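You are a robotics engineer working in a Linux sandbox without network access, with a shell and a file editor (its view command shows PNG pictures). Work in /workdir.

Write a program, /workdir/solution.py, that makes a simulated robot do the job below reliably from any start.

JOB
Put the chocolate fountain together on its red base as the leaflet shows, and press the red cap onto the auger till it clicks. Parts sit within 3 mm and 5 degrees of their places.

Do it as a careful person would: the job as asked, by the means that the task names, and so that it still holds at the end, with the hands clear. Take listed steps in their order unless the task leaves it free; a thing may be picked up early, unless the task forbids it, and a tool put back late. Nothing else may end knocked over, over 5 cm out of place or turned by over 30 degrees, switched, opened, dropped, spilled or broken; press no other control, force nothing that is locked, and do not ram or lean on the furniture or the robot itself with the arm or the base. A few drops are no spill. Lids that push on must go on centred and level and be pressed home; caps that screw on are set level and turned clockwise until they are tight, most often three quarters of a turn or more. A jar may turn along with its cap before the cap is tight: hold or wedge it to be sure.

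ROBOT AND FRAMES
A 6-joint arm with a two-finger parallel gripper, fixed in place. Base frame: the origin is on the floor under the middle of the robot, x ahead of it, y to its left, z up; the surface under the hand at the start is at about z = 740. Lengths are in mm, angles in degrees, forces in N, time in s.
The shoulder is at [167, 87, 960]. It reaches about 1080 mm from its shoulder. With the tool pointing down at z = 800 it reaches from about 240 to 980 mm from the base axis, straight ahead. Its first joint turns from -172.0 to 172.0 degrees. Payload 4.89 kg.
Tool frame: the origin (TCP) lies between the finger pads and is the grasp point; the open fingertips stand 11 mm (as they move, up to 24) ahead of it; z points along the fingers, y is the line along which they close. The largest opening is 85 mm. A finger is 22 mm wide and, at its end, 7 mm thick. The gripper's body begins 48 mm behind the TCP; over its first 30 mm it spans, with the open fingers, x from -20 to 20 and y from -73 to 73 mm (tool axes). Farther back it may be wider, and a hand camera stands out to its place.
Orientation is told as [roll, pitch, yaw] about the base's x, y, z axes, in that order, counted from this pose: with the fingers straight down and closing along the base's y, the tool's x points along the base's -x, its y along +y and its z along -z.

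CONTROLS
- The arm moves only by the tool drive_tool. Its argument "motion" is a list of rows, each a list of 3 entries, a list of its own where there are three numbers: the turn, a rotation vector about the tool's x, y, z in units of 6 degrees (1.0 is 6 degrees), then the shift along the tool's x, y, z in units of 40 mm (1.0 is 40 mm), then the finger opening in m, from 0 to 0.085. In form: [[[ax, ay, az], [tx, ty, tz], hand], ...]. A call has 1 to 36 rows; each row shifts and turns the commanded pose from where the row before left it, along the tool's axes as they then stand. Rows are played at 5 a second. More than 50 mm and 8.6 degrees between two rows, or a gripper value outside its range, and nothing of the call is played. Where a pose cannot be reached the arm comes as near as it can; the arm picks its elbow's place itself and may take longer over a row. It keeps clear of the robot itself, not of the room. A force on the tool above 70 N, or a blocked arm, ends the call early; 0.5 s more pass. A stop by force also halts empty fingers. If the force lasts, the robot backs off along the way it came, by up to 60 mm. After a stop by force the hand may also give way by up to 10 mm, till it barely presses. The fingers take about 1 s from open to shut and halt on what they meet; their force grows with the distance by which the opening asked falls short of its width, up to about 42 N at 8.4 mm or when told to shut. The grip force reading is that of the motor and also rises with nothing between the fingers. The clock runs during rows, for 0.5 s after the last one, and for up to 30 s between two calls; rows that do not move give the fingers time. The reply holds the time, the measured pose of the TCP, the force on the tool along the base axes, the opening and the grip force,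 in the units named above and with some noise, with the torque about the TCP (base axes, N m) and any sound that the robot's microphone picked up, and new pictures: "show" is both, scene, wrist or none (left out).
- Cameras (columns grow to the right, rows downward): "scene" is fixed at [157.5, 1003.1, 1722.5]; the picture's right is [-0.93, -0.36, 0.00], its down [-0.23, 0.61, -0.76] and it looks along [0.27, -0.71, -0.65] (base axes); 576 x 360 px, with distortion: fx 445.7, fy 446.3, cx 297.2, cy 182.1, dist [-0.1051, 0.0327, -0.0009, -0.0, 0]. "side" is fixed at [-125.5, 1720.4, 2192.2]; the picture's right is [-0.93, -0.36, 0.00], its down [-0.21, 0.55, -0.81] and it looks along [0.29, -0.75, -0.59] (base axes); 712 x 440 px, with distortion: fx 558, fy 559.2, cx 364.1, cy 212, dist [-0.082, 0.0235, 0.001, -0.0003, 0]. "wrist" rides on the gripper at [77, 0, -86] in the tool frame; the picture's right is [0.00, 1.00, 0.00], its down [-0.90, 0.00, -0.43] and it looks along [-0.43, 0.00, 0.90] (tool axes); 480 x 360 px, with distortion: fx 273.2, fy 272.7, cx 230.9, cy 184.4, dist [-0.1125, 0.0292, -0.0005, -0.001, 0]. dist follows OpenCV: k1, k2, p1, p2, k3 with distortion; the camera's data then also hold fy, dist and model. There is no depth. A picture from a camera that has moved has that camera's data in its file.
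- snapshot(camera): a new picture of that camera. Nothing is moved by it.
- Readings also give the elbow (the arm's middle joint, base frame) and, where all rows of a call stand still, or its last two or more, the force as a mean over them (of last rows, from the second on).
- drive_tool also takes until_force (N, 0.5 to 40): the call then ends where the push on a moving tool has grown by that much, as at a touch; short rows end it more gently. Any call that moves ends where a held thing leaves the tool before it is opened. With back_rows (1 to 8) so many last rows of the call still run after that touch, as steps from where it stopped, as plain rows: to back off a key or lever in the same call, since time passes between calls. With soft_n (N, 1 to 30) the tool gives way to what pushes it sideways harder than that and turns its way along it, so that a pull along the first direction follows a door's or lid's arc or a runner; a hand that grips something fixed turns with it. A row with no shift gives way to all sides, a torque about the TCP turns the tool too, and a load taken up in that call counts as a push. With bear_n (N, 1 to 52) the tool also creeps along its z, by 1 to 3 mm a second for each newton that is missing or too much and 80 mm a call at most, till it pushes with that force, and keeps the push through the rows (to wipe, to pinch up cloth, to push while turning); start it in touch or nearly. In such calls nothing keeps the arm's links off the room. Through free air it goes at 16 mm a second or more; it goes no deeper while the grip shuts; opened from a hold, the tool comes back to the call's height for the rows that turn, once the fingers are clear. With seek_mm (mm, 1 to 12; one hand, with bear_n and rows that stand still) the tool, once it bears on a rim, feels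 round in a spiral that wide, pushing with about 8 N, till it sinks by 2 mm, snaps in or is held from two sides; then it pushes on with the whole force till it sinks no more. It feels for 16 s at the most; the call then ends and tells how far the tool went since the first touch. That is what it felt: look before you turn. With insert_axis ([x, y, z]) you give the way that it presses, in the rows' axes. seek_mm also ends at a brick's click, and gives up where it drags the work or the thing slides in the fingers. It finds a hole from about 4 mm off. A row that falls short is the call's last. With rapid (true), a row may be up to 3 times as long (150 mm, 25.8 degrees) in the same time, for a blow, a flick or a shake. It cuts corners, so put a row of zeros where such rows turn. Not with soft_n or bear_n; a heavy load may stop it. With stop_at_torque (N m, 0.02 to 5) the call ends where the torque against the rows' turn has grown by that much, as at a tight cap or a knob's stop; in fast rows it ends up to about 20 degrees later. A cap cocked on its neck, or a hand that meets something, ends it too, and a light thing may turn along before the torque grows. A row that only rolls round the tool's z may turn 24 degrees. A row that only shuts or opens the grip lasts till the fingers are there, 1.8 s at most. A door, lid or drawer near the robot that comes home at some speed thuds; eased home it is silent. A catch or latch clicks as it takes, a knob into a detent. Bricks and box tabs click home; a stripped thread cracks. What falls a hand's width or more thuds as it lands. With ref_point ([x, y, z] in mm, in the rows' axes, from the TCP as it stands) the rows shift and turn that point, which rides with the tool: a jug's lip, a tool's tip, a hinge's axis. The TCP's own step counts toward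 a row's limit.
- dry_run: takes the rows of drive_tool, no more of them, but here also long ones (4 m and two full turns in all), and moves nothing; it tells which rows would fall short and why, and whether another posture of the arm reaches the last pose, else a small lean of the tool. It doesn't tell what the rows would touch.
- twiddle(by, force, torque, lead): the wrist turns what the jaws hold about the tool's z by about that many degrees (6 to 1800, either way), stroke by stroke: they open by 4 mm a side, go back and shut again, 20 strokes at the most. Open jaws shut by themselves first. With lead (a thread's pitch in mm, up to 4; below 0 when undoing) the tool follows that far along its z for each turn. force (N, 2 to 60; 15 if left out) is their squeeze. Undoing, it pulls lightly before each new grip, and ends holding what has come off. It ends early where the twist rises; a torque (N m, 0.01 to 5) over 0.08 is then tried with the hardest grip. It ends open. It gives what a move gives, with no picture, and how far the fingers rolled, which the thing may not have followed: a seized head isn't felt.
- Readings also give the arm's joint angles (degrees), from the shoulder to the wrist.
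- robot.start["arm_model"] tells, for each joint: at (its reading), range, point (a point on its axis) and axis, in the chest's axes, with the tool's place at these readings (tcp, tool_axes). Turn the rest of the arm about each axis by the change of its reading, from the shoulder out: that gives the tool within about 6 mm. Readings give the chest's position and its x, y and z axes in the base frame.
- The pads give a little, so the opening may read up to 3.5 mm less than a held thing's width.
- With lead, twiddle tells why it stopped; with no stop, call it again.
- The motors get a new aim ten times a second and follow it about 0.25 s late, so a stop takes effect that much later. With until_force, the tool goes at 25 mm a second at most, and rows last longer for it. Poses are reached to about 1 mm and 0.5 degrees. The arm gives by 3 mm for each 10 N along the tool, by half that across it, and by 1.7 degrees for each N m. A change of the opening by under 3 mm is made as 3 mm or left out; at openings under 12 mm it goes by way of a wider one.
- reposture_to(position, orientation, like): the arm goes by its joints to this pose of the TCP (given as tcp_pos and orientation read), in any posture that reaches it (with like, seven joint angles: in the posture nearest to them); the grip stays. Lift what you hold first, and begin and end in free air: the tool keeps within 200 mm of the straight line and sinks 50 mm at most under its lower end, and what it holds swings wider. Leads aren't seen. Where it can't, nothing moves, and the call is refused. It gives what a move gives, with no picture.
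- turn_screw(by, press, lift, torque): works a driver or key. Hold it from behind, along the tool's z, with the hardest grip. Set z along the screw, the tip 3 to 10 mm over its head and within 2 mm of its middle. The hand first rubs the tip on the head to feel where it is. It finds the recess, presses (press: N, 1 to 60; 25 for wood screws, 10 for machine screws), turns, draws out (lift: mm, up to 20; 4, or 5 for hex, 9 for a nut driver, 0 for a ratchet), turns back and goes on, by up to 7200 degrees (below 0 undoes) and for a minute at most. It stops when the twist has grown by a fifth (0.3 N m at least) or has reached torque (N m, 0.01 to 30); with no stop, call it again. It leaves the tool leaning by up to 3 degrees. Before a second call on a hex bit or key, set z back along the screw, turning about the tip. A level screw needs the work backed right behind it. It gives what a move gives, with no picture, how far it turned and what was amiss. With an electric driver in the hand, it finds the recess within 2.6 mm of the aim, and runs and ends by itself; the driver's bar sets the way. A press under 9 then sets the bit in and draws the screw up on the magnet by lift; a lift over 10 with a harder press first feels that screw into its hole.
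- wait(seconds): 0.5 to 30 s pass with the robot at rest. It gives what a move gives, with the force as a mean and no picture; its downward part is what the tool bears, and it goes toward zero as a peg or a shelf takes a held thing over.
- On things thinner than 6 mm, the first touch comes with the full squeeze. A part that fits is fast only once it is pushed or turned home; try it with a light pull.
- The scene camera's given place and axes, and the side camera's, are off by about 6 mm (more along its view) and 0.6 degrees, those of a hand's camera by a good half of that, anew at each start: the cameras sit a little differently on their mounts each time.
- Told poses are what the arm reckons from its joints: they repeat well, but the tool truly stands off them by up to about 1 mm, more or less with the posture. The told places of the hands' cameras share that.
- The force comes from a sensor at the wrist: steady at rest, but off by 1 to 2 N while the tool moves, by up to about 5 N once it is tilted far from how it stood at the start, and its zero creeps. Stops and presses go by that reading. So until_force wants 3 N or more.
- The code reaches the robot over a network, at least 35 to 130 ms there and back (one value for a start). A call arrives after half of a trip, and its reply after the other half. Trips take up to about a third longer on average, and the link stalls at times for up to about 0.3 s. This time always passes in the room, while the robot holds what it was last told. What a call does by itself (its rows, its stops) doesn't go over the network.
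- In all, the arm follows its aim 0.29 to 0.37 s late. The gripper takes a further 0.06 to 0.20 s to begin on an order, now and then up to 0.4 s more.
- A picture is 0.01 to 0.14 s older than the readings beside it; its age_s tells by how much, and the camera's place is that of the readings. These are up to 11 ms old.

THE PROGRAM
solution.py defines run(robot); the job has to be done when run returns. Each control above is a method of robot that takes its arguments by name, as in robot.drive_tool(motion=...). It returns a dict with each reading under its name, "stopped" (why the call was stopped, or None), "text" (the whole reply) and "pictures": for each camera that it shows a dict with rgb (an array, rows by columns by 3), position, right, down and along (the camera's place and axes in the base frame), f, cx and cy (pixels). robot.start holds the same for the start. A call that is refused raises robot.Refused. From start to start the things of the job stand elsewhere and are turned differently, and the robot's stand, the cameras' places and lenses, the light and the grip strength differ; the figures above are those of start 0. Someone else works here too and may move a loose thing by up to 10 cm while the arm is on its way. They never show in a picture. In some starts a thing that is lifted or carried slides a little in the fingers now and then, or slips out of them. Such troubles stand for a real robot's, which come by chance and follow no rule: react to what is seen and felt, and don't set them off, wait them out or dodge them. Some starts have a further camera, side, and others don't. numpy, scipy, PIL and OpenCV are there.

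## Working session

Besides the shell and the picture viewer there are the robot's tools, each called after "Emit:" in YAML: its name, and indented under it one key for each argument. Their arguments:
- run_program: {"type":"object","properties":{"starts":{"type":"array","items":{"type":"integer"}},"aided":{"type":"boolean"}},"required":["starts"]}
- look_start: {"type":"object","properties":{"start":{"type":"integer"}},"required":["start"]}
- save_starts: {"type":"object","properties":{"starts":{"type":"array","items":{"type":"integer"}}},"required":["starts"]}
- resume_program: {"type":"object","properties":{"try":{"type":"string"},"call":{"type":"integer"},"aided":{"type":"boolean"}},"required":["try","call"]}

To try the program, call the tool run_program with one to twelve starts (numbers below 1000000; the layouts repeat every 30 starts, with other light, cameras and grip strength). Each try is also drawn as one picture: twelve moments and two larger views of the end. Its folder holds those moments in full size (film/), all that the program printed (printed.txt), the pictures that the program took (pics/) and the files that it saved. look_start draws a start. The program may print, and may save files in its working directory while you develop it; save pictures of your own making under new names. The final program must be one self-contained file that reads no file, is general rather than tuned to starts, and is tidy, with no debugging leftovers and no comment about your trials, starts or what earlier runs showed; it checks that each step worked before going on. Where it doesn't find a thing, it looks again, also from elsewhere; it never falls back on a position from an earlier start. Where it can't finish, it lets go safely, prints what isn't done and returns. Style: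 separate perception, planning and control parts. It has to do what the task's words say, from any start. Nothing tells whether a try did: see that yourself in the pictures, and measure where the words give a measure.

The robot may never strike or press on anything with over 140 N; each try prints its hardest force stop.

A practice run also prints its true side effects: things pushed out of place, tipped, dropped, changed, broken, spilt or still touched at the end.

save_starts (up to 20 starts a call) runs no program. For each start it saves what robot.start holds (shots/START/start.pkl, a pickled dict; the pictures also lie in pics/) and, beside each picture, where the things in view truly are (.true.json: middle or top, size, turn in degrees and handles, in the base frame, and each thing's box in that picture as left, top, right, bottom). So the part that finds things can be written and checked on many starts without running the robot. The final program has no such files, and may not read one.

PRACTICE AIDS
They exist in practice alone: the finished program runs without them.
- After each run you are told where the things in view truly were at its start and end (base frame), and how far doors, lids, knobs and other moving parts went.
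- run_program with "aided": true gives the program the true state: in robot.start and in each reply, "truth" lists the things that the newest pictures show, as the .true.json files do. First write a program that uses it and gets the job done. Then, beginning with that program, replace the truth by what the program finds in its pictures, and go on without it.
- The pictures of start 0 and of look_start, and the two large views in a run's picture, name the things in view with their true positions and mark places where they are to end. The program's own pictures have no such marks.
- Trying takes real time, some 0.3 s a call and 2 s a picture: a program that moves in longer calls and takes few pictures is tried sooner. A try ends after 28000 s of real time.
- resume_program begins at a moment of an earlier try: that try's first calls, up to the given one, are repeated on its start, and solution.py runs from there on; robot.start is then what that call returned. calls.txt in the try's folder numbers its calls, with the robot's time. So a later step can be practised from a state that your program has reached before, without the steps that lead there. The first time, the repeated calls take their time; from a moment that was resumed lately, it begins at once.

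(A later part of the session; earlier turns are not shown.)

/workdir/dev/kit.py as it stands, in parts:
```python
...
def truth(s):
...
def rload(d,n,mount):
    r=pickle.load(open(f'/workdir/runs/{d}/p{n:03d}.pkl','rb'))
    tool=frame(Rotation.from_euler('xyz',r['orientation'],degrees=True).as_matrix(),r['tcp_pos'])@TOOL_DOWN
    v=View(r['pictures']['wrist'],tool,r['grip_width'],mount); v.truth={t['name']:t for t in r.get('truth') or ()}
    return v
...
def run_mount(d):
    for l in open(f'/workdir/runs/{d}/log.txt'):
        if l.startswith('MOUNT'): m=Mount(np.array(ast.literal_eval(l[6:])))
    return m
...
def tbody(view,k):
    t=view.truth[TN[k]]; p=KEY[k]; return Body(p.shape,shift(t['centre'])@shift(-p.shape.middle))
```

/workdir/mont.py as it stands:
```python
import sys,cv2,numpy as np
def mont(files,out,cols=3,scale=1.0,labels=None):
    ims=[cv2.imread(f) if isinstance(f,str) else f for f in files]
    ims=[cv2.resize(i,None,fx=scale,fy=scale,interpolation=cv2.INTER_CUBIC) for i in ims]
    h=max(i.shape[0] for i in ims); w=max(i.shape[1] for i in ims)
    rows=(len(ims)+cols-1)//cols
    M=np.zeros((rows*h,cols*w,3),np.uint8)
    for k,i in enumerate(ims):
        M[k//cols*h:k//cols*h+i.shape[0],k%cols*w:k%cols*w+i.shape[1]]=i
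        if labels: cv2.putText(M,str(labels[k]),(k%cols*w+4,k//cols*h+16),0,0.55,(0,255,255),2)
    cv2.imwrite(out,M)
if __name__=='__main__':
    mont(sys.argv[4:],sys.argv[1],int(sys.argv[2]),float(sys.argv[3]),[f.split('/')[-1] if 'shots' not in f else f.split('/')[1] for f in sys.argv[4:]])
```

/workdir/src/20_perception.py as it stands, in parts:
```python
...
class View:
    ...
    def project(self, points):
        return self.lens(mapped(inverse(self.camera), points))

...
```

Emit:
run_program:
  starts: [360,362,368,370,371,373,377,379,382,383]
  aided: true

```text
start 360: the program ran to its end; ended at 453 s after 145 calls; force stops 0; side effects: none; picture: runs/018_start360/film.png
truly, at the start (base frame, mm): fountain base middle [510.0, 83.0, 793.0], turned 91.0 degrees; fountain basin middle [502.0, 381.0, 767.0], turned 37.0 degrees; auger middle [704.0, 183.0, 825.0], turned -92.0 degrees; fountain tower middle [668.0, 241.0, 820.0], turned -96.0 degrees; large tier middle [554.0, -309.0, 764.0], turned -13.0 degrees; middle tier middle [539.0, -74.0, 764.0], turned 101.0 degrees; small tier middle [737.0, -321.0, 760.0], turned -131.0 degrees; fountain crown middle [735.0, 80.0, 760.0], turned 97.0 degrees; auger cap middle [729.0, -89.0, 760.0], turned -10.0 degrees; dark draining board middle [605.0, 62.0, 754.0], turned -92.0 degrees; fountain leaflet middle [897.0, -12.0, 873.0], turned -92.0 degrees
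truly, at the end (base frame, mm): fountain base middle [510.0, 83.0, 793.0], turned 91.0 degrees; fountain basin middle [511.0, 83.0, 829.0], turned -6.0 degrees; auger middle [510.0, 83.0, 895.0], turned -63.0 degrees; fountain tower middle [510.0, 83.0, 886.0], turned -107.0 degrees; large tier middle [510.0, 84.0, 872.0], turned 10.0 degrees; middle tier middle [511.0, 83.0, 900.0], turned 123.0 degrees; small tier middle [511.0, 83.0, 927.0], turned -101.0 degrees; fountain crown middle [510.0, 83.0, 960.0], turned 97.0 degrees; auger cap middle [510.0, 83.0, 974.0], turned -123.0 degrees; dark draining board middle [605.0, 62.0, 754.0], turned -92.0 degrees; fountain leaflet middle [897.0, -12.0, 873.0], turned -92.0 degrees
The fountain is put together, and its cap has clicked home.

start 362: the program ran to its end; ended at 433 s after 136 calls; force stops 0; side effects: none; picture: runs/018_start362/film.png
truly, at the start (base frame, mm): fountain base middle [681.0, 62.0, 793.0], turned -91.0 degrees; fountain basin middle [664.0, 349.0, 767.0], turned -118.0 degrees; auger middle [802.0, 135.0, 825.0], turned -92.0 degrees; fountain tower middle [813.0, 53.0, 820.0], turned -69.0 degrees; large tier middle [627.0, -314.0, 764.0], turned 39.0 degrees; middle tier middle [579.0, -129.0, 764.0], turned 63.0 degrees; small tier middle [836.0, -305.0, 763.0], turned 106.0 degrees; fountain crown middle [759.0, -127.0, 760.0], turned 85.0 degrees; auger cap middle [893.0, -128.0, 751.0], turned 156.0 degrees
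truly, at the end (base frame, mm): fountain base middle [681.0, 62.0, 793.0], turned -91.0 degrees; fountain basin middle [682.0, 62.0, 829.0], turned -143.0 degrees; auger middle [681.0, 63.0, 895.0], turned -111.0 degrees; fountain tower middle [682.0, 62.0, 886.0], turned -52.0 degrees; large tier middle [683.0, 62.0, 872.0], turned 60.0 degrees; middle tier middle [682.0, 62.0, 900.0], turned 91.0 degrees; small tier middle [682.0, 63.0, 927.0], turned 111.0 degrees; fountain crown middle [682.0, 62.0, 960.0], turned 95.0 degrees; auger cap middle [681.0, 63.0, 974.0], turned -160.0 degrees; dark draining board middle [702.0, 14.0, 754.0], turned -92.0 degrees; fountain leaflet middle [1001.0, 19.0, 873.0], turned -89.0 degrees
The fountain is put together, and its cap has clicked home.

start 368: the program ran to its end; ended at 359 s after 120 calls; force stops 0; side effects: none; picture: runs/018_start368/film.png
truly, at the start (base frame, mm): fountain base middle [553.0, 44.0, 793.0], turned -72.0 degrees; fountain basin middle [561.0, 305.0, 767.0], turned 177.0 degrees; auger middle [755.0, 160.0, 825.0], turned -91.0 degrees; fountain tower middle [707.0, 242.0, 820.0], turned 179.0 degrees; large tier middle [532.0, -326.0, 761.0], turned 95.0 degrees; middle tier middle [631.0, -116.0, 764.0], turned -168.0 degrees; small tier middle [687.0, -266.0, 764.0], turned 104.0 degrees; fountain crown middle [751.0, -136.0, 760.0], turned -110.0 degrees; auger cap middle [673.0, 125.0, 760.0], turned 175.0 degrees
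truly, at the end (base frame, mm): fountain base middle [553.0, 44.0, 793.0], turned -72.0 degrees; fountain basin middle [554.0, 45.0, 829.0], turned 143.0 degrees; auger middle [553.0, 44.0, 895.0], turned -90.0 degrees; fountain tower middle [554.0, 44.0, 886.0], turned 173.0 degrees; large tier middle [554.0, 44.0, 872.0], turned 138.0 degrees; middle tier middle [554.0, 44.0, 900.0], turned -152.0 degrees; small tier middle [553.0, 45.0, 927.0], turned 125.0 degrees; fountain crown middle [554.0, 44.0, 960.0], turned -91.0 degrees; auger cap middle [553.0, 44.0, 974.0], turned 161.0 degrees; dark draining board middle [658.0, 37.0, 754.0], turned -91.0 degrees; fountain leaflet middle [923.0, 43.0, 873.0], turned -91.0 degrees
The fountain is put together, and its cap has clicked home.

start 370: the program ran to its end; ended at 395 s after 126 calls; force stops 0; side effects: none; picture: runs/018_start370/film.png
truly, at the start (base frame, mm): fountain base middle [525.0, 61.0, 793.0], turned 68.0 degrees; fountain basin middle [484.0, 271.0, 767.0], turned 154.0 degrees; auger middle [681.0, 198.0, 825.0], turned -88.0 degrees; fountain tower middle [787.0, 86.0, 807.0], turned 41.0 degrees; large tier middle [622.0, -234.0, 764.0], turned 95.0 degrees; middle tier middle [527.0, -88.0, 764.0], turned -88.0 degrees; small tier middle [760.0, -270.0, 761.0], turned 62.0 degrees; fountain crown middle [643.0, -72.0, 760.0], turned 150.0 degrees; auger cap middle [764.0, -98.0, 751.0], turned 63.0 degrees
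truly, at the end (base frame, mm): fountain base middle [525.0, 61.0, 793.0], turned 68.0 degrees; fountain basin middle [525.0, 62.0, 829.0], turned 131.0 degrees; auger middle [525.0, 61.0, 895.0], turned -104.0 degrees; fountain tower middle [525.0, 62.0, 886.0], turned 22.0 degrees; large tier middle [525.0, 63.0, 872.0], turned 146.0 degrees; middle tier middle [524.0, 62.0, 900.0], turned -39.0 degrees; small tier middle [525.0, 62.0, 927.0], turned 78.0 degrees; fountain crown middle [525.0, 63.0, 960.0], turned 143.0 degrees; auger cap middle [525.0, 61.0, 974.0], turned -15.0 degrees; dark draining board middle [591.0, 70.0, 754.0], turned -88.0 degrees; fountain leaflet middle [888.0, 159.0, 873.0], turned -93.0 degrees
The fountain is put together, and its cap has clicked home.

start 371: the program ran to its end; ended at 483 s after 155 calls; force stops 0; side effects: none; picture: runs/018_start371/film.png
truly, at the start (base frame, mm): fountain base middle [602.0, 305.0, 789.0], turned 89.0 degrees; fountain basin middle [806.0, 528.0, 767.0], turned -167.0 degrees; auger middle [850.0, 326.0, 825.0], turned -89.0 degrees; fountain tower middle [880.0, 258.0, 820.0], turned 1.0 degrees; large tier middle [652.0, -126.0, 764.0], turned 113.0 degrees; middle tier middle [642.0, 55.0, 764.0], turned -69.0 degrees; small tier middle [838.0, -195.0, 761.0], turned -23.0 degrees; fountain crown middle [868.0, 26.0, 760.0], turned 145.0 degrees; auger cap middle [931.0, 216.0, 751.0], turned 14.0 degrees
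truly, at the end (base frame, mm): fountain base middle [649.0, 304.0, 792.0], turned 97.0 degrees; fountain basin middle [649.0, 305.0, 828.0], turned -177.0 degrees; auger middle [649.0, 305.0, 894.0], turned -39.0 degrees; fountain tower middle [649.0, 305.0, 885.0], turned 6.0 degrees; large tier middle [650.0, 304.0, 871.0], turned 102.0 degrees; middle tier middle [649.0, 305.0, 899.0], turned -51.0 degrees; small tier middle [649.0, 305.0, 926.0], turned 22.0 degrees; fountain crown middle [649.0, 305.0, 959.0], turned 172.0 degrees; auger cap middle [649.0, 305.0, 974.0], turned 46.0 degrees; dark draining board middle [757.0, 200.0, 754.0], turned -89.0 degrees; fountain leaflet middle [1039.0, 215.0, 873.0], turned -91.0 degrees
The fountain is put together, and its cap has clicked home.

start 373: the program ran to its end; ended at 532 s after 158 calls; force stops 0; side effects: none; picture: runs/018_start373/film.png
truly, at the start (base frame, mm): fountain base middle [657.0, 108.0, 793.0], turned -95.0 degrees; fountain basin middle [689.0, 336.0, 767.0], turned 151.0 degrees; auger middle [846.0, 145.0, 825.0], turned -88.0 degrees; fountain tower middle [875.0, 48.0, 820.0], turned -13.0 degrees; large tier middle [647.0, -314.0, 764.0], turned 74.0 degrees; middle tier middle [657.0, -138.0, 764.0], turned 107.0 degrees; small tier middle [851.0, -369.0, 763.0], turned 16.0 degrees; fountain crown middle [881.0, -199.0, 760.0], turned 7.0 degrees; auger cap middle [790.0, -134.0, 760.0], turned -159.0 degrees; dark draining board middle [755.0, 17.0, 754.0], turned -88.0 degrees
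truly, at the end (base frame, mm): fountain base middle [657.0, 108.0, 793.0], turned -95.0 degrees; fountain basin middle [657.0, 109.0, 829.0], turned 130.0 degrees; auger middle [657.0, 109.0, 895.0], turned -95.0 degrees; fountain tower middle [657.0, 108.0, 886.0], turned -1.0 degrees; large tier middle [657.0, 108.0, 872.0], turned 126.0 degrees; middle tier middle [656.0, 108.0, 900.0], turned 138.0 degrees; small tier middle [657.0, 108.0, 927.0], turned 55.0 degrees; fountain crown middle [657.0, 109.0, 960.0], turned 21.0 degrees; auger cap middle [657.0, 109.0, 974.0], turned -70.0 degrees; dark draining board middle [755.0, 17.0, 754.0], turned -88.0 degrees; fountain leaflet middle [1047.0, -21.0, 873.0], turned -88.0 degrees
The fountain is put together, and its cap has clicked home.

start 377: the program ran to its end; ended at 509 s after 170 calls; force stops 0; side effects: none; picture: runs/018_start377/film.png
truly, at the start (base frame, mm): fountain base middle [464.0, 7.0, 790.0], turned -12.0 degrees; fountain basin middle [531.0, 199.0, 767.0], turned -90.0 degrees; auger middle [700.0, 125.0, 825.0], turned -90.0 degrees; fountain tower middle [700.0, 205.0, 820.0], turned -90.0 degrees; large tier middle [532.0, -394.0, 762.0], turned -52.0 degrees; middle tier middle [585.0, -140.0, 764.0], turned 98.0 degrees; small tier middle [724.0, -334.0, 764.0], turned 129.0 degrees; fountain crown middle [616.0, 26.0, 760.0], turned -19.0 degrees; auger cap middle [759.0, 131.0, 751.0], turned 44.0 degrees; dark draining board middle [605.0, 0.0, 754.0], turned -90.0 degrees
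truly, at the end (base frame, mm): fountain base middle [502.0, -10.0, 792.0], turned -13.0 degrees; fountain basin middle [501.0, -10.0, 828.0], turned -122.0 degrees; auger middle [502.0, -10.0, 894.0], turned -118.0 degrees; fountain tower middle [500.0, -11.0, 885.0], turned -120.0 degrees; large tier middle [500.0, -11.0, 871.0], turned 25.0 degrees; middle tier middle [500.0, -10.0, 899.0], turned 113.0 degrees; small tier middle [501.0, -10.0, 926.0], turned 151.0 degrees; fountain crown middle [500.0, -10.0, 959.0], turned -49.0 degrees; auger cap middle [502.0, -10.0, 974.0], turned -80.0 degrees; dark draining board middle [605.0, 0.0, 754.0], turned -90.0 degrees; fountain leaflet middle [892.0, 0.0, 873.0], turned -90.0 degrees
The fountain is put together, and its cap has clicked home.

start 379: the program ran to its end; ended at 1135 s after 354 calls; force stops 0; side effects: none; picture: runs/018_start379/film.png
truly, at the start (base frame, mm): fountain base middle [611.0, 128.0, 793.0], turned 29.0 degrees; fountain basin middle [563.0, 360.0, 767.0], turned -137.0 degrees; auger middle [750.0, 175.0, 825.0], turned -90.0 degrees; fountain tower middle [728.0, 264.0, 820.0], turned -24.0 degrees; large tier middle [527.0, -292.0, 762.0], turned -140.0 degrees; middle tier middle [626.0, -98.0, 764.0], turned 71.0 degrees; small tier middle [778.0, -319.0, 762.0], turned -93.0 degrees; fountain crown middle [789.0, -71.0, 760.0], turned -138.0 degrees; auger cap middle [824.0, 9.0, 751.0], turned 120.0 degrees; dark draining board middle [655.0, 50.0, 754.0], turned -90.0 degrees; fountain leaflet middle [940.0, 50.0, 873.0], turned -90.0 degrees
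truly, at the end (base frame, mm): fountain base middle [611.0, 128.0, 793.0], turned 29.0 degrees; fountain basin middle [612.0, 128.0, 829.0], turned -145.0 degrees; auger middle [611.0, 128.0, 895.0], turned -93.0 degrees; fountain tower middle [612.0, 128.0, 886.0], turned -29.0 degrees; large tier middle [612.0, 128.0, 872.0], turned -123.0 degrees; middle tier middle [612.0, 128.0, 900.0], turned 93.0 degrees; small tier middle [612.0, 128.0, 927.0], turned -56.0 degrees; fountain crown middle [612.0, 128.0, 960.0], turned -166.0 degrees; auger cap middle [611.0, 128.0, 974.0], turned 123.0 degrees; dark draining board middle [655.0, 50.0, 754.0], turned -90.0 degrees; fountain leaflet middle [940.0, 50.0, 873.0], turned -90.0 degrees
The fountain is put together, and its cap has clicked home.

start 382: the program ran to its end; ended at 395 s after 126 calls; force stops 0; side effects: none; picture: runs/018_start382/film.png
truly, at the start (base frame, mm): fountain base middle [587.0, 137.0, 793.0], turned -126.0 degrees; fountain basin middle [663.0, 370.0, 767.0], turned -73.0 degrees; auger middle [803.0, 246.0, 825.0], turned -95.0 degrees; fountain tower middle [809.0, 325.0, 820.0], turned -95.0 degrees; large tier middle [597.0, -184.0, 764.0], turned -150.0 degrees; middle tier middle [616.0, -21.0, 764.0], turned -95.0 degrees; small tier middle [810.0, -161.0, 764.0], turned -130.0 degrees; fountain crown middle [788.0, 140.0, 760.0], turned 80.0 degrees; auger cap middle [848.0, 22.0, 751.0], turned 15.0 degrees; dark draining board middle [698.0, 128.0, 754.0], turned -95.0 degrees
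truly, at the end (base frame, mm): fountain base middle [587.0, 137.0, 793.0], turned -126.0 degrees; fountain basin middle [587.0, 137.0, 829.0], turned -84.0 degrees; auger middle [587.0, 137.0, 895.0], turned -94.0 degrees; fountain tower middle [587.0, 137.0, 886.0], turned -108.0 degrees; large tier middle [588.0, 137.0, 872.0], turned -140.0 degrees; middle tier middle [586.0, 137.0, 900.0], turned -63.0 degrees; small tier middle [587.0, 137.0, 927.0], turned -117.0 degrees; fountain crown middle [588.0, 137.0, 960.0], turned 117.0 degrees; auger cap middle [587.0, 137.0, 974.0], turned -46.0 degrees; dark draining board middle [698.0, 128.0, 754.0], turned -95.0 degrees; fountain leaflet middle [996.0, 199.0, 873.0], turned -92.0 degrees
The fountain is put together, and its cap has clicked home.

start 383: the program ran to its end; ended at 472 s after 139 calls; force stops 0; side effects: none; picture: runs/018_start383/film.png
truly, at the start (base frame, mm): fountain base middle [497.0, 175.0, 793.0], turned 17.0 degrees; fountain basin middle [489.0, 446.0, 767.0], turned 28.0 degrees; auger middle [694.0, 232.0, 825.0], turned -88.0 degrees; fountain tower middle [797.0, 77.0, 808.0], turned -82.0 degrees; large tier middle [459.0, -216.0, 762.0], turned 52.0 degrees; middle tier middle [542.0, -24.0, 764.0], turned 29.0 degrees; small tier middle [751.0, -271.0, 761.0], turned 65.0 degrees; fountain crown middle [671.0, 171.0, 760.0], turned 169.0 degrees; auger cap middle [686.0, -63.0, 760.0], turned 130.0 degrees; dark draining board middle [603.0, 104.0, 754.0], turned -88.0 degrees; fountain leaflet middle [894.0, 81.0, 873.0], turned -89.0 degrees
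truly, at the end (base frame, mm): fountain base middle [497.0, 175.0, 793.0], turned 17.0 degrees; fountain basin middle [496.0, 175.0, 829.0], turned -3.0 degrees; auger middle [497.0, 175.0, 895.0], turned -88.0 degrees; fountain tower middle [496.0, 175.0, 886.0], turned -65.0 degrees; large tier middle [496.0, 175.0, 872.0], turned 101.0 degrees; middle tier middle [496.0, 175.0, 900.0], turned 65.0 degrees; small tier middle [496.0, 176.0, 927.0], turned 102.0 degrees; fountain crown middle [496.0, 175.0, 960.0], turned 123.0 degrees; auger cap middle [497.0, 175.0, 974.0], turned -10.0 degrees; dark draining board middle [603.0, 104.0, 754.0], turned -88.0 degrees; fountain leaflet middle [894.0, 81.0, 873.0], turned -89.0 degrees
The fountain is put together, and its cap has clicked home.
```

```bash
cd /workdir && cp -r src /tmp/src_018 && for d in runs/018_*; do echo == $d; grep -E 'SETBACK|DROPPED|LAY OUT|LEVEL|final|cpu' $d/log.txt | cut -c1-150; done
```

```text
== runs/018_start360
SETBACK the arm was stopped on its way
DROPPED at [ 591.53   15.26 1034.18]
final [ 0.51 -0.81  0.28]
cpu 58.08
== runs/018_start362
LAY OUT [ 777.23 -128.73  759.99] [-0.16 -0.99  0.  ]
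final [ 0.52 -0.64  0.13]
cpu 46.91
== runs/018_start368
final [ 0.83 -0.58  0.2 ]
cpu 41.49
== runs/018_start370
final [ 0.99 -0.72  0.1 ]
cpu 44.13
== runs/018_start371
LEVEL [646.08 313.39 749.  ] -7.38 30.94
SETBACK the arm was stopped on its way
LAY OUT [817.35 180.49 759.95] [ 0.22 -0.98  0.  ]
final [ 0.44 -0.74  0.29]
cpu 50.19
== runs/018_start373
SETBACK the cap has moved
SETBACK the arm was stopped on its way
DROPPED at [ 787.27 -134.29 1010.93]
final [ 0.35 -0.84  0.12]
cpu 71.67
== runs/018_start377
LEVEL [501.83  -9.33 749.  ] 4.63 36.92
SETBACK the fingers did not close on the cap
SETBACK the fingers did not close on the cap
final [ 1.41 -0.51  0.32]
cpu 51.77
== runs/018_start379
SETBACK the arm was stopped on its way
DROPPED at [ 554.71 -155.89 1037.52]
SETBACK there is no clear way for the arm
SETBACK there is no clear way for the arm
SETBACK there is no clear way for the arm
SETBACK there is no clear way for the arm
SETBACK there is no clear way for the arm
SETBACK there is no clear way for the arm
SETBACK the arm was stopped on its way
DROPPED at [ 777.79 -320.23  812.3 ]
SETBACK the arm was stopped on its way
DROPPED at [789.5  -70.45 992.12]
SETBACK the fingers did not close on the cap
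SETBACK the fingers did not close on the cap
SETBACK the fingers did not close on the cap
final [ 0.53 -0.77  0.08]
cpu 146.73
== runs/018_start382
final [ 0.67 -0.53  0.16]
cpu 43.56
== runs/018_start383
SETBACK the middle tier has moved
final [ 0.44 -0.1   0.16]
cpu 61.01
```

View /workdir/runs/018_start379/film.png

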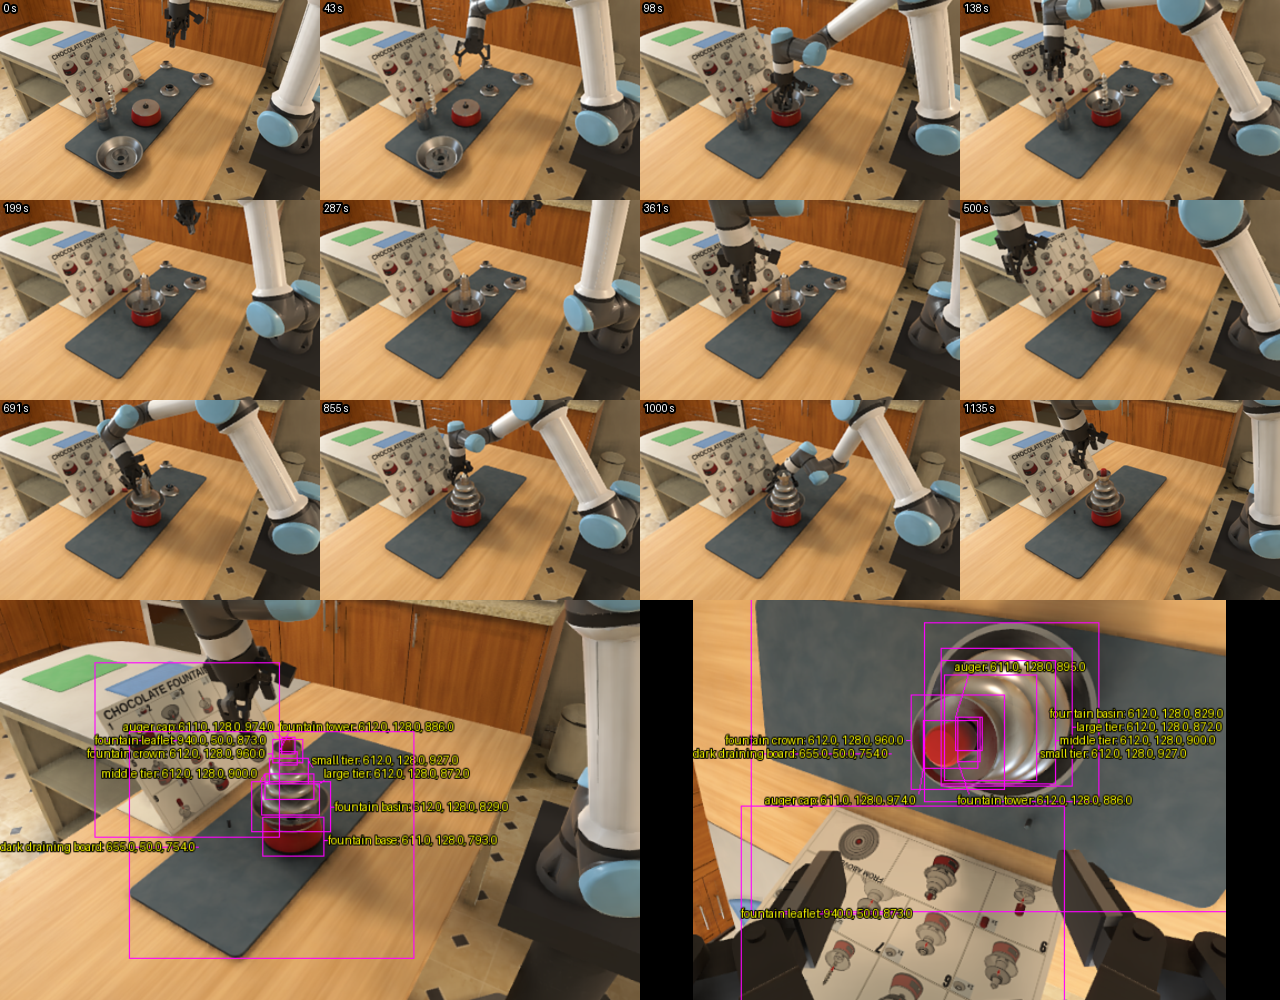

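```bash
cd /workdir && grep -v MOUNT runs/018_start379/log.txt | awk '/DROPPED/{n++} n==1' | grep -v '^  [a-z]' | cut -c1-200 | grep -v '^   #.*w 85' | head -70
```

```text
DROPPED at [ 554.71 -155.89 1037.52]
search large tier [(0.51, array([ 545., -228.,  765.]), 1), (0.51, array([ 545., -228.,  765.]), 1)]
inspect large tier [ 545.84 -227.31  764.35] [0.   0.01 1.  ] [0.65 0.62] moved [ 0.46  0.45 -0.92]
misfit large tier [ 360.37 -108.24    0.32]
   #75 256.4 11  [582.0, -254.0, 830.2] [-0.5, 44.8, -37.2] F [0.3, 0.4, -0.6] w 66.5  
pre-grasp 0.62 [0.09 0.13 0.05] slant [ 0.71  0.   -0.71] 0.2
   #76 260.1 14 {'until_force': 5.0} [550.7, -231.7, 791.1] [-0.5, 44.8, -37.2] F [0.2, 0.2, -1.1] w 66.5  
   #77 261.8 3  [551.0, -231.7, 791.4] [-0.5, 44.8, -37.2] F [0.4, -0.1, -1.1] w 52.0  
   #78 263.4 4  [550.5, -231.2, 831.5] [-0.5, 44.8, -37.2] F [-0.1, 0.5, -1.9] w 52.0  
   #79 268.3 19  [617.4, 129.2, 1024.9] [0.1, 45.0, 11.2] F [-0.4, 1.3, -0.7] w 52.0  
load [0. 0. 0.] 0.0
SETBACK there is no clear way for the arm
   #80 270.8 3  [617.4, 129.1, 1024.9] [0.0, 45.0, 11.2] F [-0.3, 1.1, -0.5] w 52.0  
   #81 275.5 19  [551.2, -231.2, 831.9] [-0.6, 44.9, -36.9] F [-0.2, 0.2, -0.8] w 51.7  
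   #82 276.8 3  [551.2, -231.2, 831.9] [-0.6, 44.9, -36.9] F [-0.2, 0.1, -0.9] w 51.7  
load [-3.53  0.    3.54] 0.0
   #83 278.2 1  [551.2, -231.2, 831.9] [-0.6, 44.9, -36.9] F [0.0, 0.1, -0.8] w 51.7  
   #84 281.2 12 {'until_force': 5.0} [550.9, -231.3, 795.6] [-0.6, 44.9, -36.9] F [0.5, 0.1, -1.1] w 51.7 stopped in row 12: the force on the tool changed by as much as was asked; the commanded pose n
   #85 282.8 3  [550.9, -231.3, 795.6] [-0.6, 44.9, -36.9] F [0.1, 0.3, -0.5] w 60.9  
   #86 284.8 6  [582.0, -254.4, 835.2] [-0.6, 44.8, -36.9] F [0.4, 0.1, -1.1] w 60.9  
   #87 287.4 9  [553.6, -260.3, 1059.4] [5.0, 1.2, -21.5] F [0.3, 0.7, -0.8] w 84.8  
   #88 290.6 12  [558.0, 53.4, 1059.8] [-1.3, 0.0, 4.8] F [-0.6, -0.1, -0.2] w 84.8  
   #89 293.8 12  [551.5, 364.7, 1057.1] [-7.1, 2.0, 29.3] F [-0.1, 0.4, 0.2] w 84.8  
   #90 296.3 9  [734.9, 358.8, 1059.2] [-5.8, 1.0, 23.2] F [-0.1, 0.1, -0.1] w 84.8  
   #91 299.5 12  [737.5, 51.5, 1060.0] [-0.9, 0.2, 3.3] F [-0.1, 0.9, -0.9] w 84.8  
   #92 302.7 12  [734.4, -257.1, 1059.4] [4.2, 0.5, -17.2] F [0.2, -0.2, -0.1] w 84.8  
   #93 307.4 12  [645.8, 77.3, 1020.4] [22.7, 2.5, 15.1] F [0.1, -0.3, -0.9] w 84.8  
   #94 310.2 10  [622.9, 185.6, 1021.5] [-22.8, 2.4, 8.6] F [-1.0, 0.5, 0.2] w 84.8  
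   #95 314.6 16  [588.6, -194.3, 883.7] [-22.9, 2.3, -26.1] F [-1.0, 0.6, 0.4] w 84.8  
   #96 317.4 10  [552.6, -284.2, 883.6] [22.9, 3.0, -19.3] F [0.1, 0.0, -1.3] w 84.8  
inspect large tier [ 545.46 -227.03  764.59] [0.   0.01 1.  ] [0.65 0.61] moved [0.27 0.48 0.51]
misfit large tier [ 360.02 -108.01    0.58]
   #97 323.4 12  [577.6, -259.5, 829.7] [-0.3, 44.5, -45.8] F [0.4, 0.1, -0.7] w 66.0  
pre-grasp 0.62 [ 0.17 -0.06 -0.18] slant [ 0.71  0.   -0.71] 0.2
   #98 327.2 14 {'until_force': 5.0} [550.3, -232.4, 791.6] [-0.3, 44.5, -45.8] F [0.1, 0.3, -0.5] w 66.0  
   #99 328.9 3  [550.4, -232.6, 791.7] [-0.4, 44.5, -45.9] F [-0.1, 0.0, -0.5] w 52.4  
   #100 330.5 4  [550.4, -232.6, 831.1] [-0.4, 44.5, -45.9] F [0.7, 0.3, -2.4] w 52.4  
   #101 335.4 19  [616.0, 129.1, 1025.2] [0.2, 44.2, 16.0] F [-1.5, 1.4, -0.3] w 52.4  
load [-0.07  0.55 -2.03] 0.4
SETBACK there is no clear way for the arm
   #102 337.8 3  [616.0, 129.1, 1025.2] [0.2, 44.2, 16.0] F [-1.4, 1.3, -0.3] w 52.4  
   #103 342.4 19  [550.8, -232.0, 832.7] [-1.1, 44.0, -34.6] F [-0.4, 0.4, -1.3] w 52.4  
   #104 343.8 3  [550.8, -232.0, 832.7] [-1.1, 44.0, -34.6] F [-0.4, 0.5, -1.6] w 52.4  
load [-0.35  0.    0.36] 0.0
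   #105 345.2 1  [549.9, -231.1, 832.6] [-1.1, 44.0, -34.6] F [0.1, 0.5, -1.4] w 52.4  
   #106 348.4 14 {'until_force': 5.0} [549.8, -231.3, 791.7] [-0.8, 44.4, -34.4] F [0.2, 0.9, -1.6] w 52.4 stopped in row 13: the force on the tool changed by as much as was asked; the commanded pose 
   #107 350.0 3  [549.8, -231.3, 792.0] [-0.8, 44.4, -34.4] F [0.6, 0.9, -1.0] w 60.9  
   #108 352.0 6  [582.2, -251.7, 831.7] [-0.8, 44.4, -34.4] F [0.0, 0.7, -0.8] w 60.9  
inspect large tier [ 544.72 -227.8   764.56] [0.   0.01 1.  ] [0.64 0.62] moved [-0.32  0.15  0.61]
misfit large tier [ 360.85 -108.3     0.5 ]
   #119 390.3 10  [581.8, -252.5, 830.5] [-0.6, 44.9, -34.6] F [0.1, 0.2, -0.7] w 66.5  
pre-grasp 0.63 [ 0.12  0.05 -0.06] slant [ 0.71  0.   -0.71] 0.2
   #120 394.1 14 {'until_force': 5.0} [550.6, -231.4, 791.4] [-0.6, 44.9, -34.6] F [0.1, 0.9, -0.9] w 66.5  
   #121 396.0 3  [550.7, -231.3, 791.5] [-0.6, 44.9, -34.6] F [0.0, 0.8, -1.0] w 52.4  
   #122 397.6 4  [550.5, -231.4, 831.9] [-0.6, 44.9, -34.6] F [1.4, -0.2, -1.3] w 52.4  
   #123 402.6 19  [617.4, 127.0, 1026.6] [-0.1, 45.0, -1.2] F [-0.4, 1.5, 0.5] w 52.0  
load [-0.35  0.    0.35] 0.0
SETBACK there is no clear way for the arm
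   #124 405.2 3  [617.4, 127.0, 1026.6] [-0.1, 45.0, -1.2] F [-0.5, 1.4, 0.2] w 52.0  
   #125 410.0 19  [550.8, -231.4, 832.8] [-0.6, 45.0, -36.0] F [0.1, 0.2, -1.1] w 52.0  
   #126 411.3 3  [550.8, -231.5, 832.8] [-0.6, 45.0, -36.0] F [0.2, 0.3, -0.9] w 52.0  
load [-0.35  0.    0.35] 0.0
   #127 412.8 1  [550.8, -231.6, 833.8] [-0.6, 45.0, -36.0] F [-0.2, 0.0, -1.1] w 52.0  
   #128 416.3 14 {'until_force': 5.0} [550.3, -231.7, 791.0] [-0.6, 44.9, -36.1] F [-0.2, 0.5, -1.1] w 52.0 stopped in row 14: the force on the tool changed by as much as was asked; the commanded pose
   #129 417.8 3  [550.3, -231.6, 791.2] [-0.6, 45.0, -36.1] F [-0.1, 0.7, -0.2] w 60.4  
   #130 419.8 6  [582.0, -254.2, 830.7] [-0.6, 44.9, -36.1] F [-0.2, 0.9, -0.4] w 60.4  
inspect large tier [ 545.47 -227.88  764.29] [-0.    0.01  1.  ] [0.65 0.61] moved [0.91 0.09 0.19]
misfit large tier [ 360.91 -108.17    0.69]
   #141 459.1 11  [580.6, -255.7, 829.6] [-0.7, 44.4, -39.2] F [-0.1, 1.0, -0.8] w 66.5  
pre-grasp 0.62 [ 0.16 -0.02 -0.01] slant [ 0.71  0.   -0.71] 0.2
```

```bash
cd /workdir && for d in 377 379; do echo == $d; grep -B7 -E 'did not close' runs/018_start$d/log.txt | cut -c1-230; grep -A6 'pre-grasp' runs/018_start$d/log.txt | tail -7 | cut -c1-200; done; echo == 371;  grep -B4 -A3 SETBACK runs/018_start371/log.txt | cut -c1-250
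```

```text
== 377
inspect cap [759.24 131.69 751.1 ] [-0.36  0.93  0.02] [0.52 0.46] moved [-0.31  2.14 -1.17]
misfit cap [ 295.18 -224.11   89.05]
   #125 369.1 27  [775.3, 146.9, 825.4] [-15.2, 0.8, -69.0] F [0.2, 0.0, -0.2] w 36.4  
pre-grasp 0.48 [-0.03 -0.01  0.03] slant [1. 0. 0.] 6.04
   #126 372.5 14 {'until_force': 5.0} [763.2, 143.2, 781.3] [-14.9, 0.8, -68.9] F [0.0, -1.7, 0.9] w 36.4 stopped in row 14: the force on the tool changed by as much as was asked; the commanded pose now lies on the r 
   #127 373.7 3  [763.3, 143.2, 781.3] [-15.0, 0.8, -68.9] F [0.2, -1.6, 1.0] w 36.4  
   #128 375.4 5  [775.4, 147.0, 825.2] [-14.9, 0.8, -68.9] F [0.3, -0.8, -0.6] w 36.4  
SETBACK the fingers did not close on the cap
--
inspect cap [759.01 131.54 751.24] [-0.37  0.93  0.01] [0.49 0.53] moved [-0.2  -0.14  0.11]
misfit cap [ 294.65 -223.76   89.18]
   #139 416.7 15  [774.6, 146.3, 824.9] [-15.3, 1.0, -68.6] F [0.3, -0.4, 0.0] w 36.4  
pre-grasp 0.46 [ 0.05  0.02 -0.  ] slant [1. 0. 0.] 5.26
   #140 420.2 14 {'until_force': 5.0} [762.2, 142.2, 779.3] [-15.3, 0.9, -68.5] F [0.7, -0.3, -0.1] w 36.4 stopped in row 14: the force on the tool changed by as much as was asked; the commanded pose now lies on the r 
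   #141 421.4 3  [762.2, 142.2, 779.3] [-15.3, 1.0, -68.5] F [0.6, -0.5, -0.2] w 36.4  
   #142 423.1 5  [774.2, 146.5, 825.2] [-15.2, 0.9, -68.5] F [0.6, -0.9, -0.8] w 36.4  
SETBACK the fingers did not close on the cap
pre-grasp 0.47 [ 0.27  0.1  -0.03] slant [1. 0. 0.] 4.88
   #154 468.9 14 {'until_force': 5.0} [761.2, 141.9, 772.1] [-14.9, -0.6, -67.3] F [0.1, -0.5, 1.6] w 36.4  
   #155 470.7 3  [761.1, 141.9, 772.3] [-14.9, -0.5, -67.8] F [0.8, -1.0, 1.2] w 21.6  
   #156 472.1 4  [761.0, 141.9, 812.3] [-14.9, -0.5, -67.8] F [0.3, -0.6, -1.3] w 21.6  
   #157 478.0 25  [510.4, -31.2, 1007.0] [19.3, 89.3, -44.8] F [1.1, 1.7, -2.1] w 21.6  
  slid 0.38
load [-1.5   0.    0.02] 0.0
== 379
inspect cap [823.57   8.73 751.33] [-0.87 -0.49  0.05] [0.48 0.48] moved [-0.46  1.09  0.27]
misfit cap [ 243.03 -225.01   87.15]
   #296 949.1 20  [771.5, -21.1, 808.4] [-0.1, -42.0, 29.5] F [-0.4, 0.5, -1.3] w 36.4  
pre-grasp 0.35 [ 0.01 -0.    0.06] slant [ 0.71  0.   -0.71] 1.37
   #297 952.8 14 {'until_force': 5.0} [800.2, -5.2, 773.2] [-0.1, -42.0, 29.5] F [1.8, 1.3, -0.5] w 36.4 stopped in row 14: the force on the tool changed by as much as was asked; the commanded pose now lies on the r 
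   #298 954.1 3  [800.0, -5.3, 773.3] [0.0, -42.1, 29.4] F [1.7, 1.2, 0.0] w 36.7  
   #299 955.9 5  [771.7, -20.1, 808.1] [-0.1, -42.0, 29.5] F [0.7, 0.8, -2.0] w 36.7  
SETBACK the fingers did not close on the cap
--
inspect cap [823.95   8.81 750.98] [-0.87 -0.49  0.04] [0.54 0.44] moved [ 0.37  0.08 -0.4 ]
misfit cap [ 243.24 -225.21   87.87]
   #310 996.1 20  [770.5, -20.6, 806.6] [0.3, -43.1, 29.1] F [0.4, 0.9, -1.4] w 36.4  
pre-grasp 0.34 [ 0.03 -0.02  0.25] slant [ 0.71  0.   -0.71] 1.7
   #311 999.7 14 {'until_force': 5.0} [799.3, -4.6, 772.8] [0.5, -43.1, 29.0] F [0.3, 1.0, 2.0] w 36.4 stopped in row 14: the force on the tool changed by as much as was asked; the commanded pose now lies on the r 
   #312 1001.1 3  [799.3, -4.6, 772.8] [0.4, -43.2, 29.0] F [-0.1, 1.1, 1.6] w 36.4  
   #313 1002.9 5  [771.0, -20.8, 805.9] [0.3, -43.1, 29.1] F [0.0, 1.0, -1.6] w 36.4  
SETBACK the fingers did not close on the cap
--
inspect cap [823.81   8.63 750.94] [-0.87 -0.5   0.04] [0.48 0.46] moved [-0.17 -0.15 -0.3 ]
misfit cap [ 242.79 -225.37   87.76]
   #324 1043.4 20  [772.7, -21.3, 807.1] [0.1, -43.0, 29.6] F [0.2, 0.2, -1.6] w 35.5  
pre-grasp 0.35 [-0.01 -0.03  0.11] slant [ 0.71  0.   -0.71] 1.73
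   #325 1046.9 14 {'until_force': 5.0} [800.9, -4.6, 772.6] [0.1, -43.1, 29.5] F [1.2, 1.3, -0.9] w 35.5 stopped in row 14: the force on the tool changed by as much as was asked; the commanded pose now lies on the r 
   #326 1048.3 3  [799.6, -5.6, 773.3] [0.2, -43.0, 29.5] F [0.4, 0.4, -1.4] w 35.5  
   #327 1050.1 5  [771.1, -21.1, 806.6] [0.2, -43.0, 29.5] F [0.3, 1.2, -1.9] w 35.5  
SETBACK the fingers did not close on the cap
pre-grasp 0.31 [0.06 0.03 0.29] slant [ 0.71  0.   -0.71] 1.37
   #339 1095.6 14 {'until_force': 5.0} [803.8, -2.5, 769.6] [0.1, -42.4, 30.0] F [3.8, 2.2, 0.4] w 35.5 stopped in row 14: the force on the tool changed by as much as was asked; the commanded pose now
   #340 1097.4 3  [802.1, -2.5, 769.0] [0.1, -42.4, 30.0] F [0.7, 1.1, -1.4] w 21.6  
   #341 1099.0 4  [802.0, -2.5, 808.6] [0.1, -42.4, 30.0] F [0.3, 0.8, -1.4] w 21.6  
   #342 1105.2 25  [625.2, 120.8, 1022.3] [-0.3, 45.5, -27.6] F [-0.4, 1.0, 0.0] w 21.6  
  slid 0.42
load [ 0.03  0.   -1.  ] 0.0
== 371
   #22 85.3 6 {'until_force': 5.0} [646.9, 313.2, 845.1] [-0.3, 0.0, 10.8] F [-0.6, -0.1, -11.1] w 7.9 stopped in row 5: the force on the tool changed by as much as was asked; the commanded pose now lies on the ro 
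   #23 87.0 3  [646.6, 313.0, 845.4] [-0.3, 0.0, 10.8] F [-0.3, -0.5, 0.6] w 15.5  
   #24 90.0 21  [733.7, 338.9, 819.4] [-5.7, 36.5, 9.0] F [7.6, -2.4, 31.6] w 37.4  {'out of reach, approached as far as the arm can': 'row 11 (row 11: joint 3 at its end (1 is at the shoulder); short by 8.0 mm and 3.0 degrees)'}
   #25 91.2 9  [717.6, 310.4, 856.5] [12.6, 24.7, 20.6] F [-0.1, -1.2, -1.4] w 29.5 stopped in row 3: the held thing left the tool; the commanded pose is now the measured one 
SETBACK the arm was stopped on its way
   #26 95.0 15  [666.6, -101.1, 1068.1] [1.8, 0.1, -7.3] F [-0.4, 0.0, -0.3] w 85.3  
   #27 98.2 12  [662.1, 213.7, 1067.0] [-3.7, 0.4, 15.4] F [0.1, 0.0, 0.1] w 85.3  
   #28 101.3 12  [650.3, 521.5, 1065.7] [-8.0, 2.7, 34.3] F [0.6, -0.3, -0.2] w 85.3  
```

```bash
cd /workdir && cat > /tmp/a.py <<'E'
exec(open('/workdir/dev/kit.py').read())
ims=[]
for d,ns in (('018_start377',(123,124,125)),('018_start379',(294,295,296))):
    m=run_mount(d)
    for n in ns:
        v=rload(d,n,m); b=tbody(v,'cap'); c=np.clip(v.project(b.middle),(110,90),(370,270)).astype(int)
        ims.append(cv2.resize(v.rgb[c[1]-90:c[1]+90,c[0]-110:c[0]+110,::-1],None,fx=2,fy=2,interpolation=cv2.INTER_CUBIC))
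    print(v.truth.get('fountain leaflet'),v.truth.get('dark draining board'),v.truth['auger cap'])
mont(ims,'v/a.png',3,1)
E
python /tmp/a.py; grep -n 'LEVEL' -A8 runs/018_start377/log.txt | cut -c1-220 | tail -4;  grep -n 'LEVEL' -A14 runs/018_start377/log.txt | cut -c1-260 | tail -6
```

```text
{'name': 'fountain leaflet', 'centre': [890.0, 0.0, 873.0], 'size': [420.0, 193.0, 265.0], 'yaw': -90.0, 'tilt': 0, 'foot_top_z': [740.0, 1005.0]} {'name': 'dark draining board', 'centre': [605.0, 0.0, 754.0], 'size': [760.0, 280.0, 29.0], 'yaw': -90.0, 'tilt': 0, 'foot_top_z': [740.0, 769.0]} {'name': 'auger cap', 'centre': [759.0, 131.0, 751.0], 'size': [22.0, 22.0, 28.0], 'yaw': 44.0, 'tilt': 90, 'foot_top_z': [740.0, 762.0]}
{'name': 'fountain leaflet', 'centre': [940.0, 50.0, 873.0], 'size': [420.0, 193.0, 265.0], 'yaw': -90.0, 'tilt': 0, 'foot_top_z': [740.0, 1005.0]} {'name': 'dark draining board', 'centre': [655.0, 50.0, 754.0], 'size': [760.0, 280.0, 29.0], 'yaw': -90.0, 'tilt': 0, 'foot_top_z': [740.0, 769.0]} {'name': 'auger cap', 'centre': [824.0, 9.0, 751.0], 'size': [22.0, 22.0, 28.0], 'yaw': 120.0, 'tilt': 90, 'foot_top_z': [736.0, 766.0]}
33-   #19 76.3 2  [456.8, 6.3, 855.4] [1.9, -7.2, -19.7] F [-1.7, 0.5, -9.8] w 8.0  
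34-   #20 77.6 3  [457.3, 6.2, 855.1] [1.9, -7.2, -19.7] F [-0.4, 0.7, -10.8] w 8.0  
35-  slid/swung 0.4 0.74
36-load [ 2.55  0.41 -0.51] 4.19
37-   #21 79.7 5  [501.3, -9.1, 857.2] [0.1, -4.4, -19.5] F [-0.3, -0.7, -10.0] w 8.0  
38-   #22 81.2 6 {'until_force': 5.0} [501.7, -9.3, 846.9] [0.1, -4.4, -19.5] F [-0.5, -0.2, -10.2] w 8.0 stopped in row 5: the force on the tool changed by as much as was asked; the commanded pose now lies on the ro 
39-   #23 82.6 3  [501.7, -9.3, 847.0] [0.1, -4.4, -19.5] F [-0.5, 0.3, 1.1] w 15.6  
40-   #24 85.5 21  [437.0, 7.1, 827.9] [1.7, -28.1, -20.1] F [-12.5, 1.0, 29.4] w 33.2  {'out of reach, approached as far as the arm can': "row 8 (row 8: the arm would meet the robot's body; short by 10.0 mm and 3.0 degrees)"}
41-   #25 88.0 9  [532.9, 44.1, 921.2] [-22.1, 2.4, -4.0] F [0.5, -1.0, 0.1] w 85.2  
42-   #26 90.6 10  [527.9, -67.7, 928.8] [22.7, 2.5, 2.3] F [-0.1, 0.9, 0.7] w 85.2  
```

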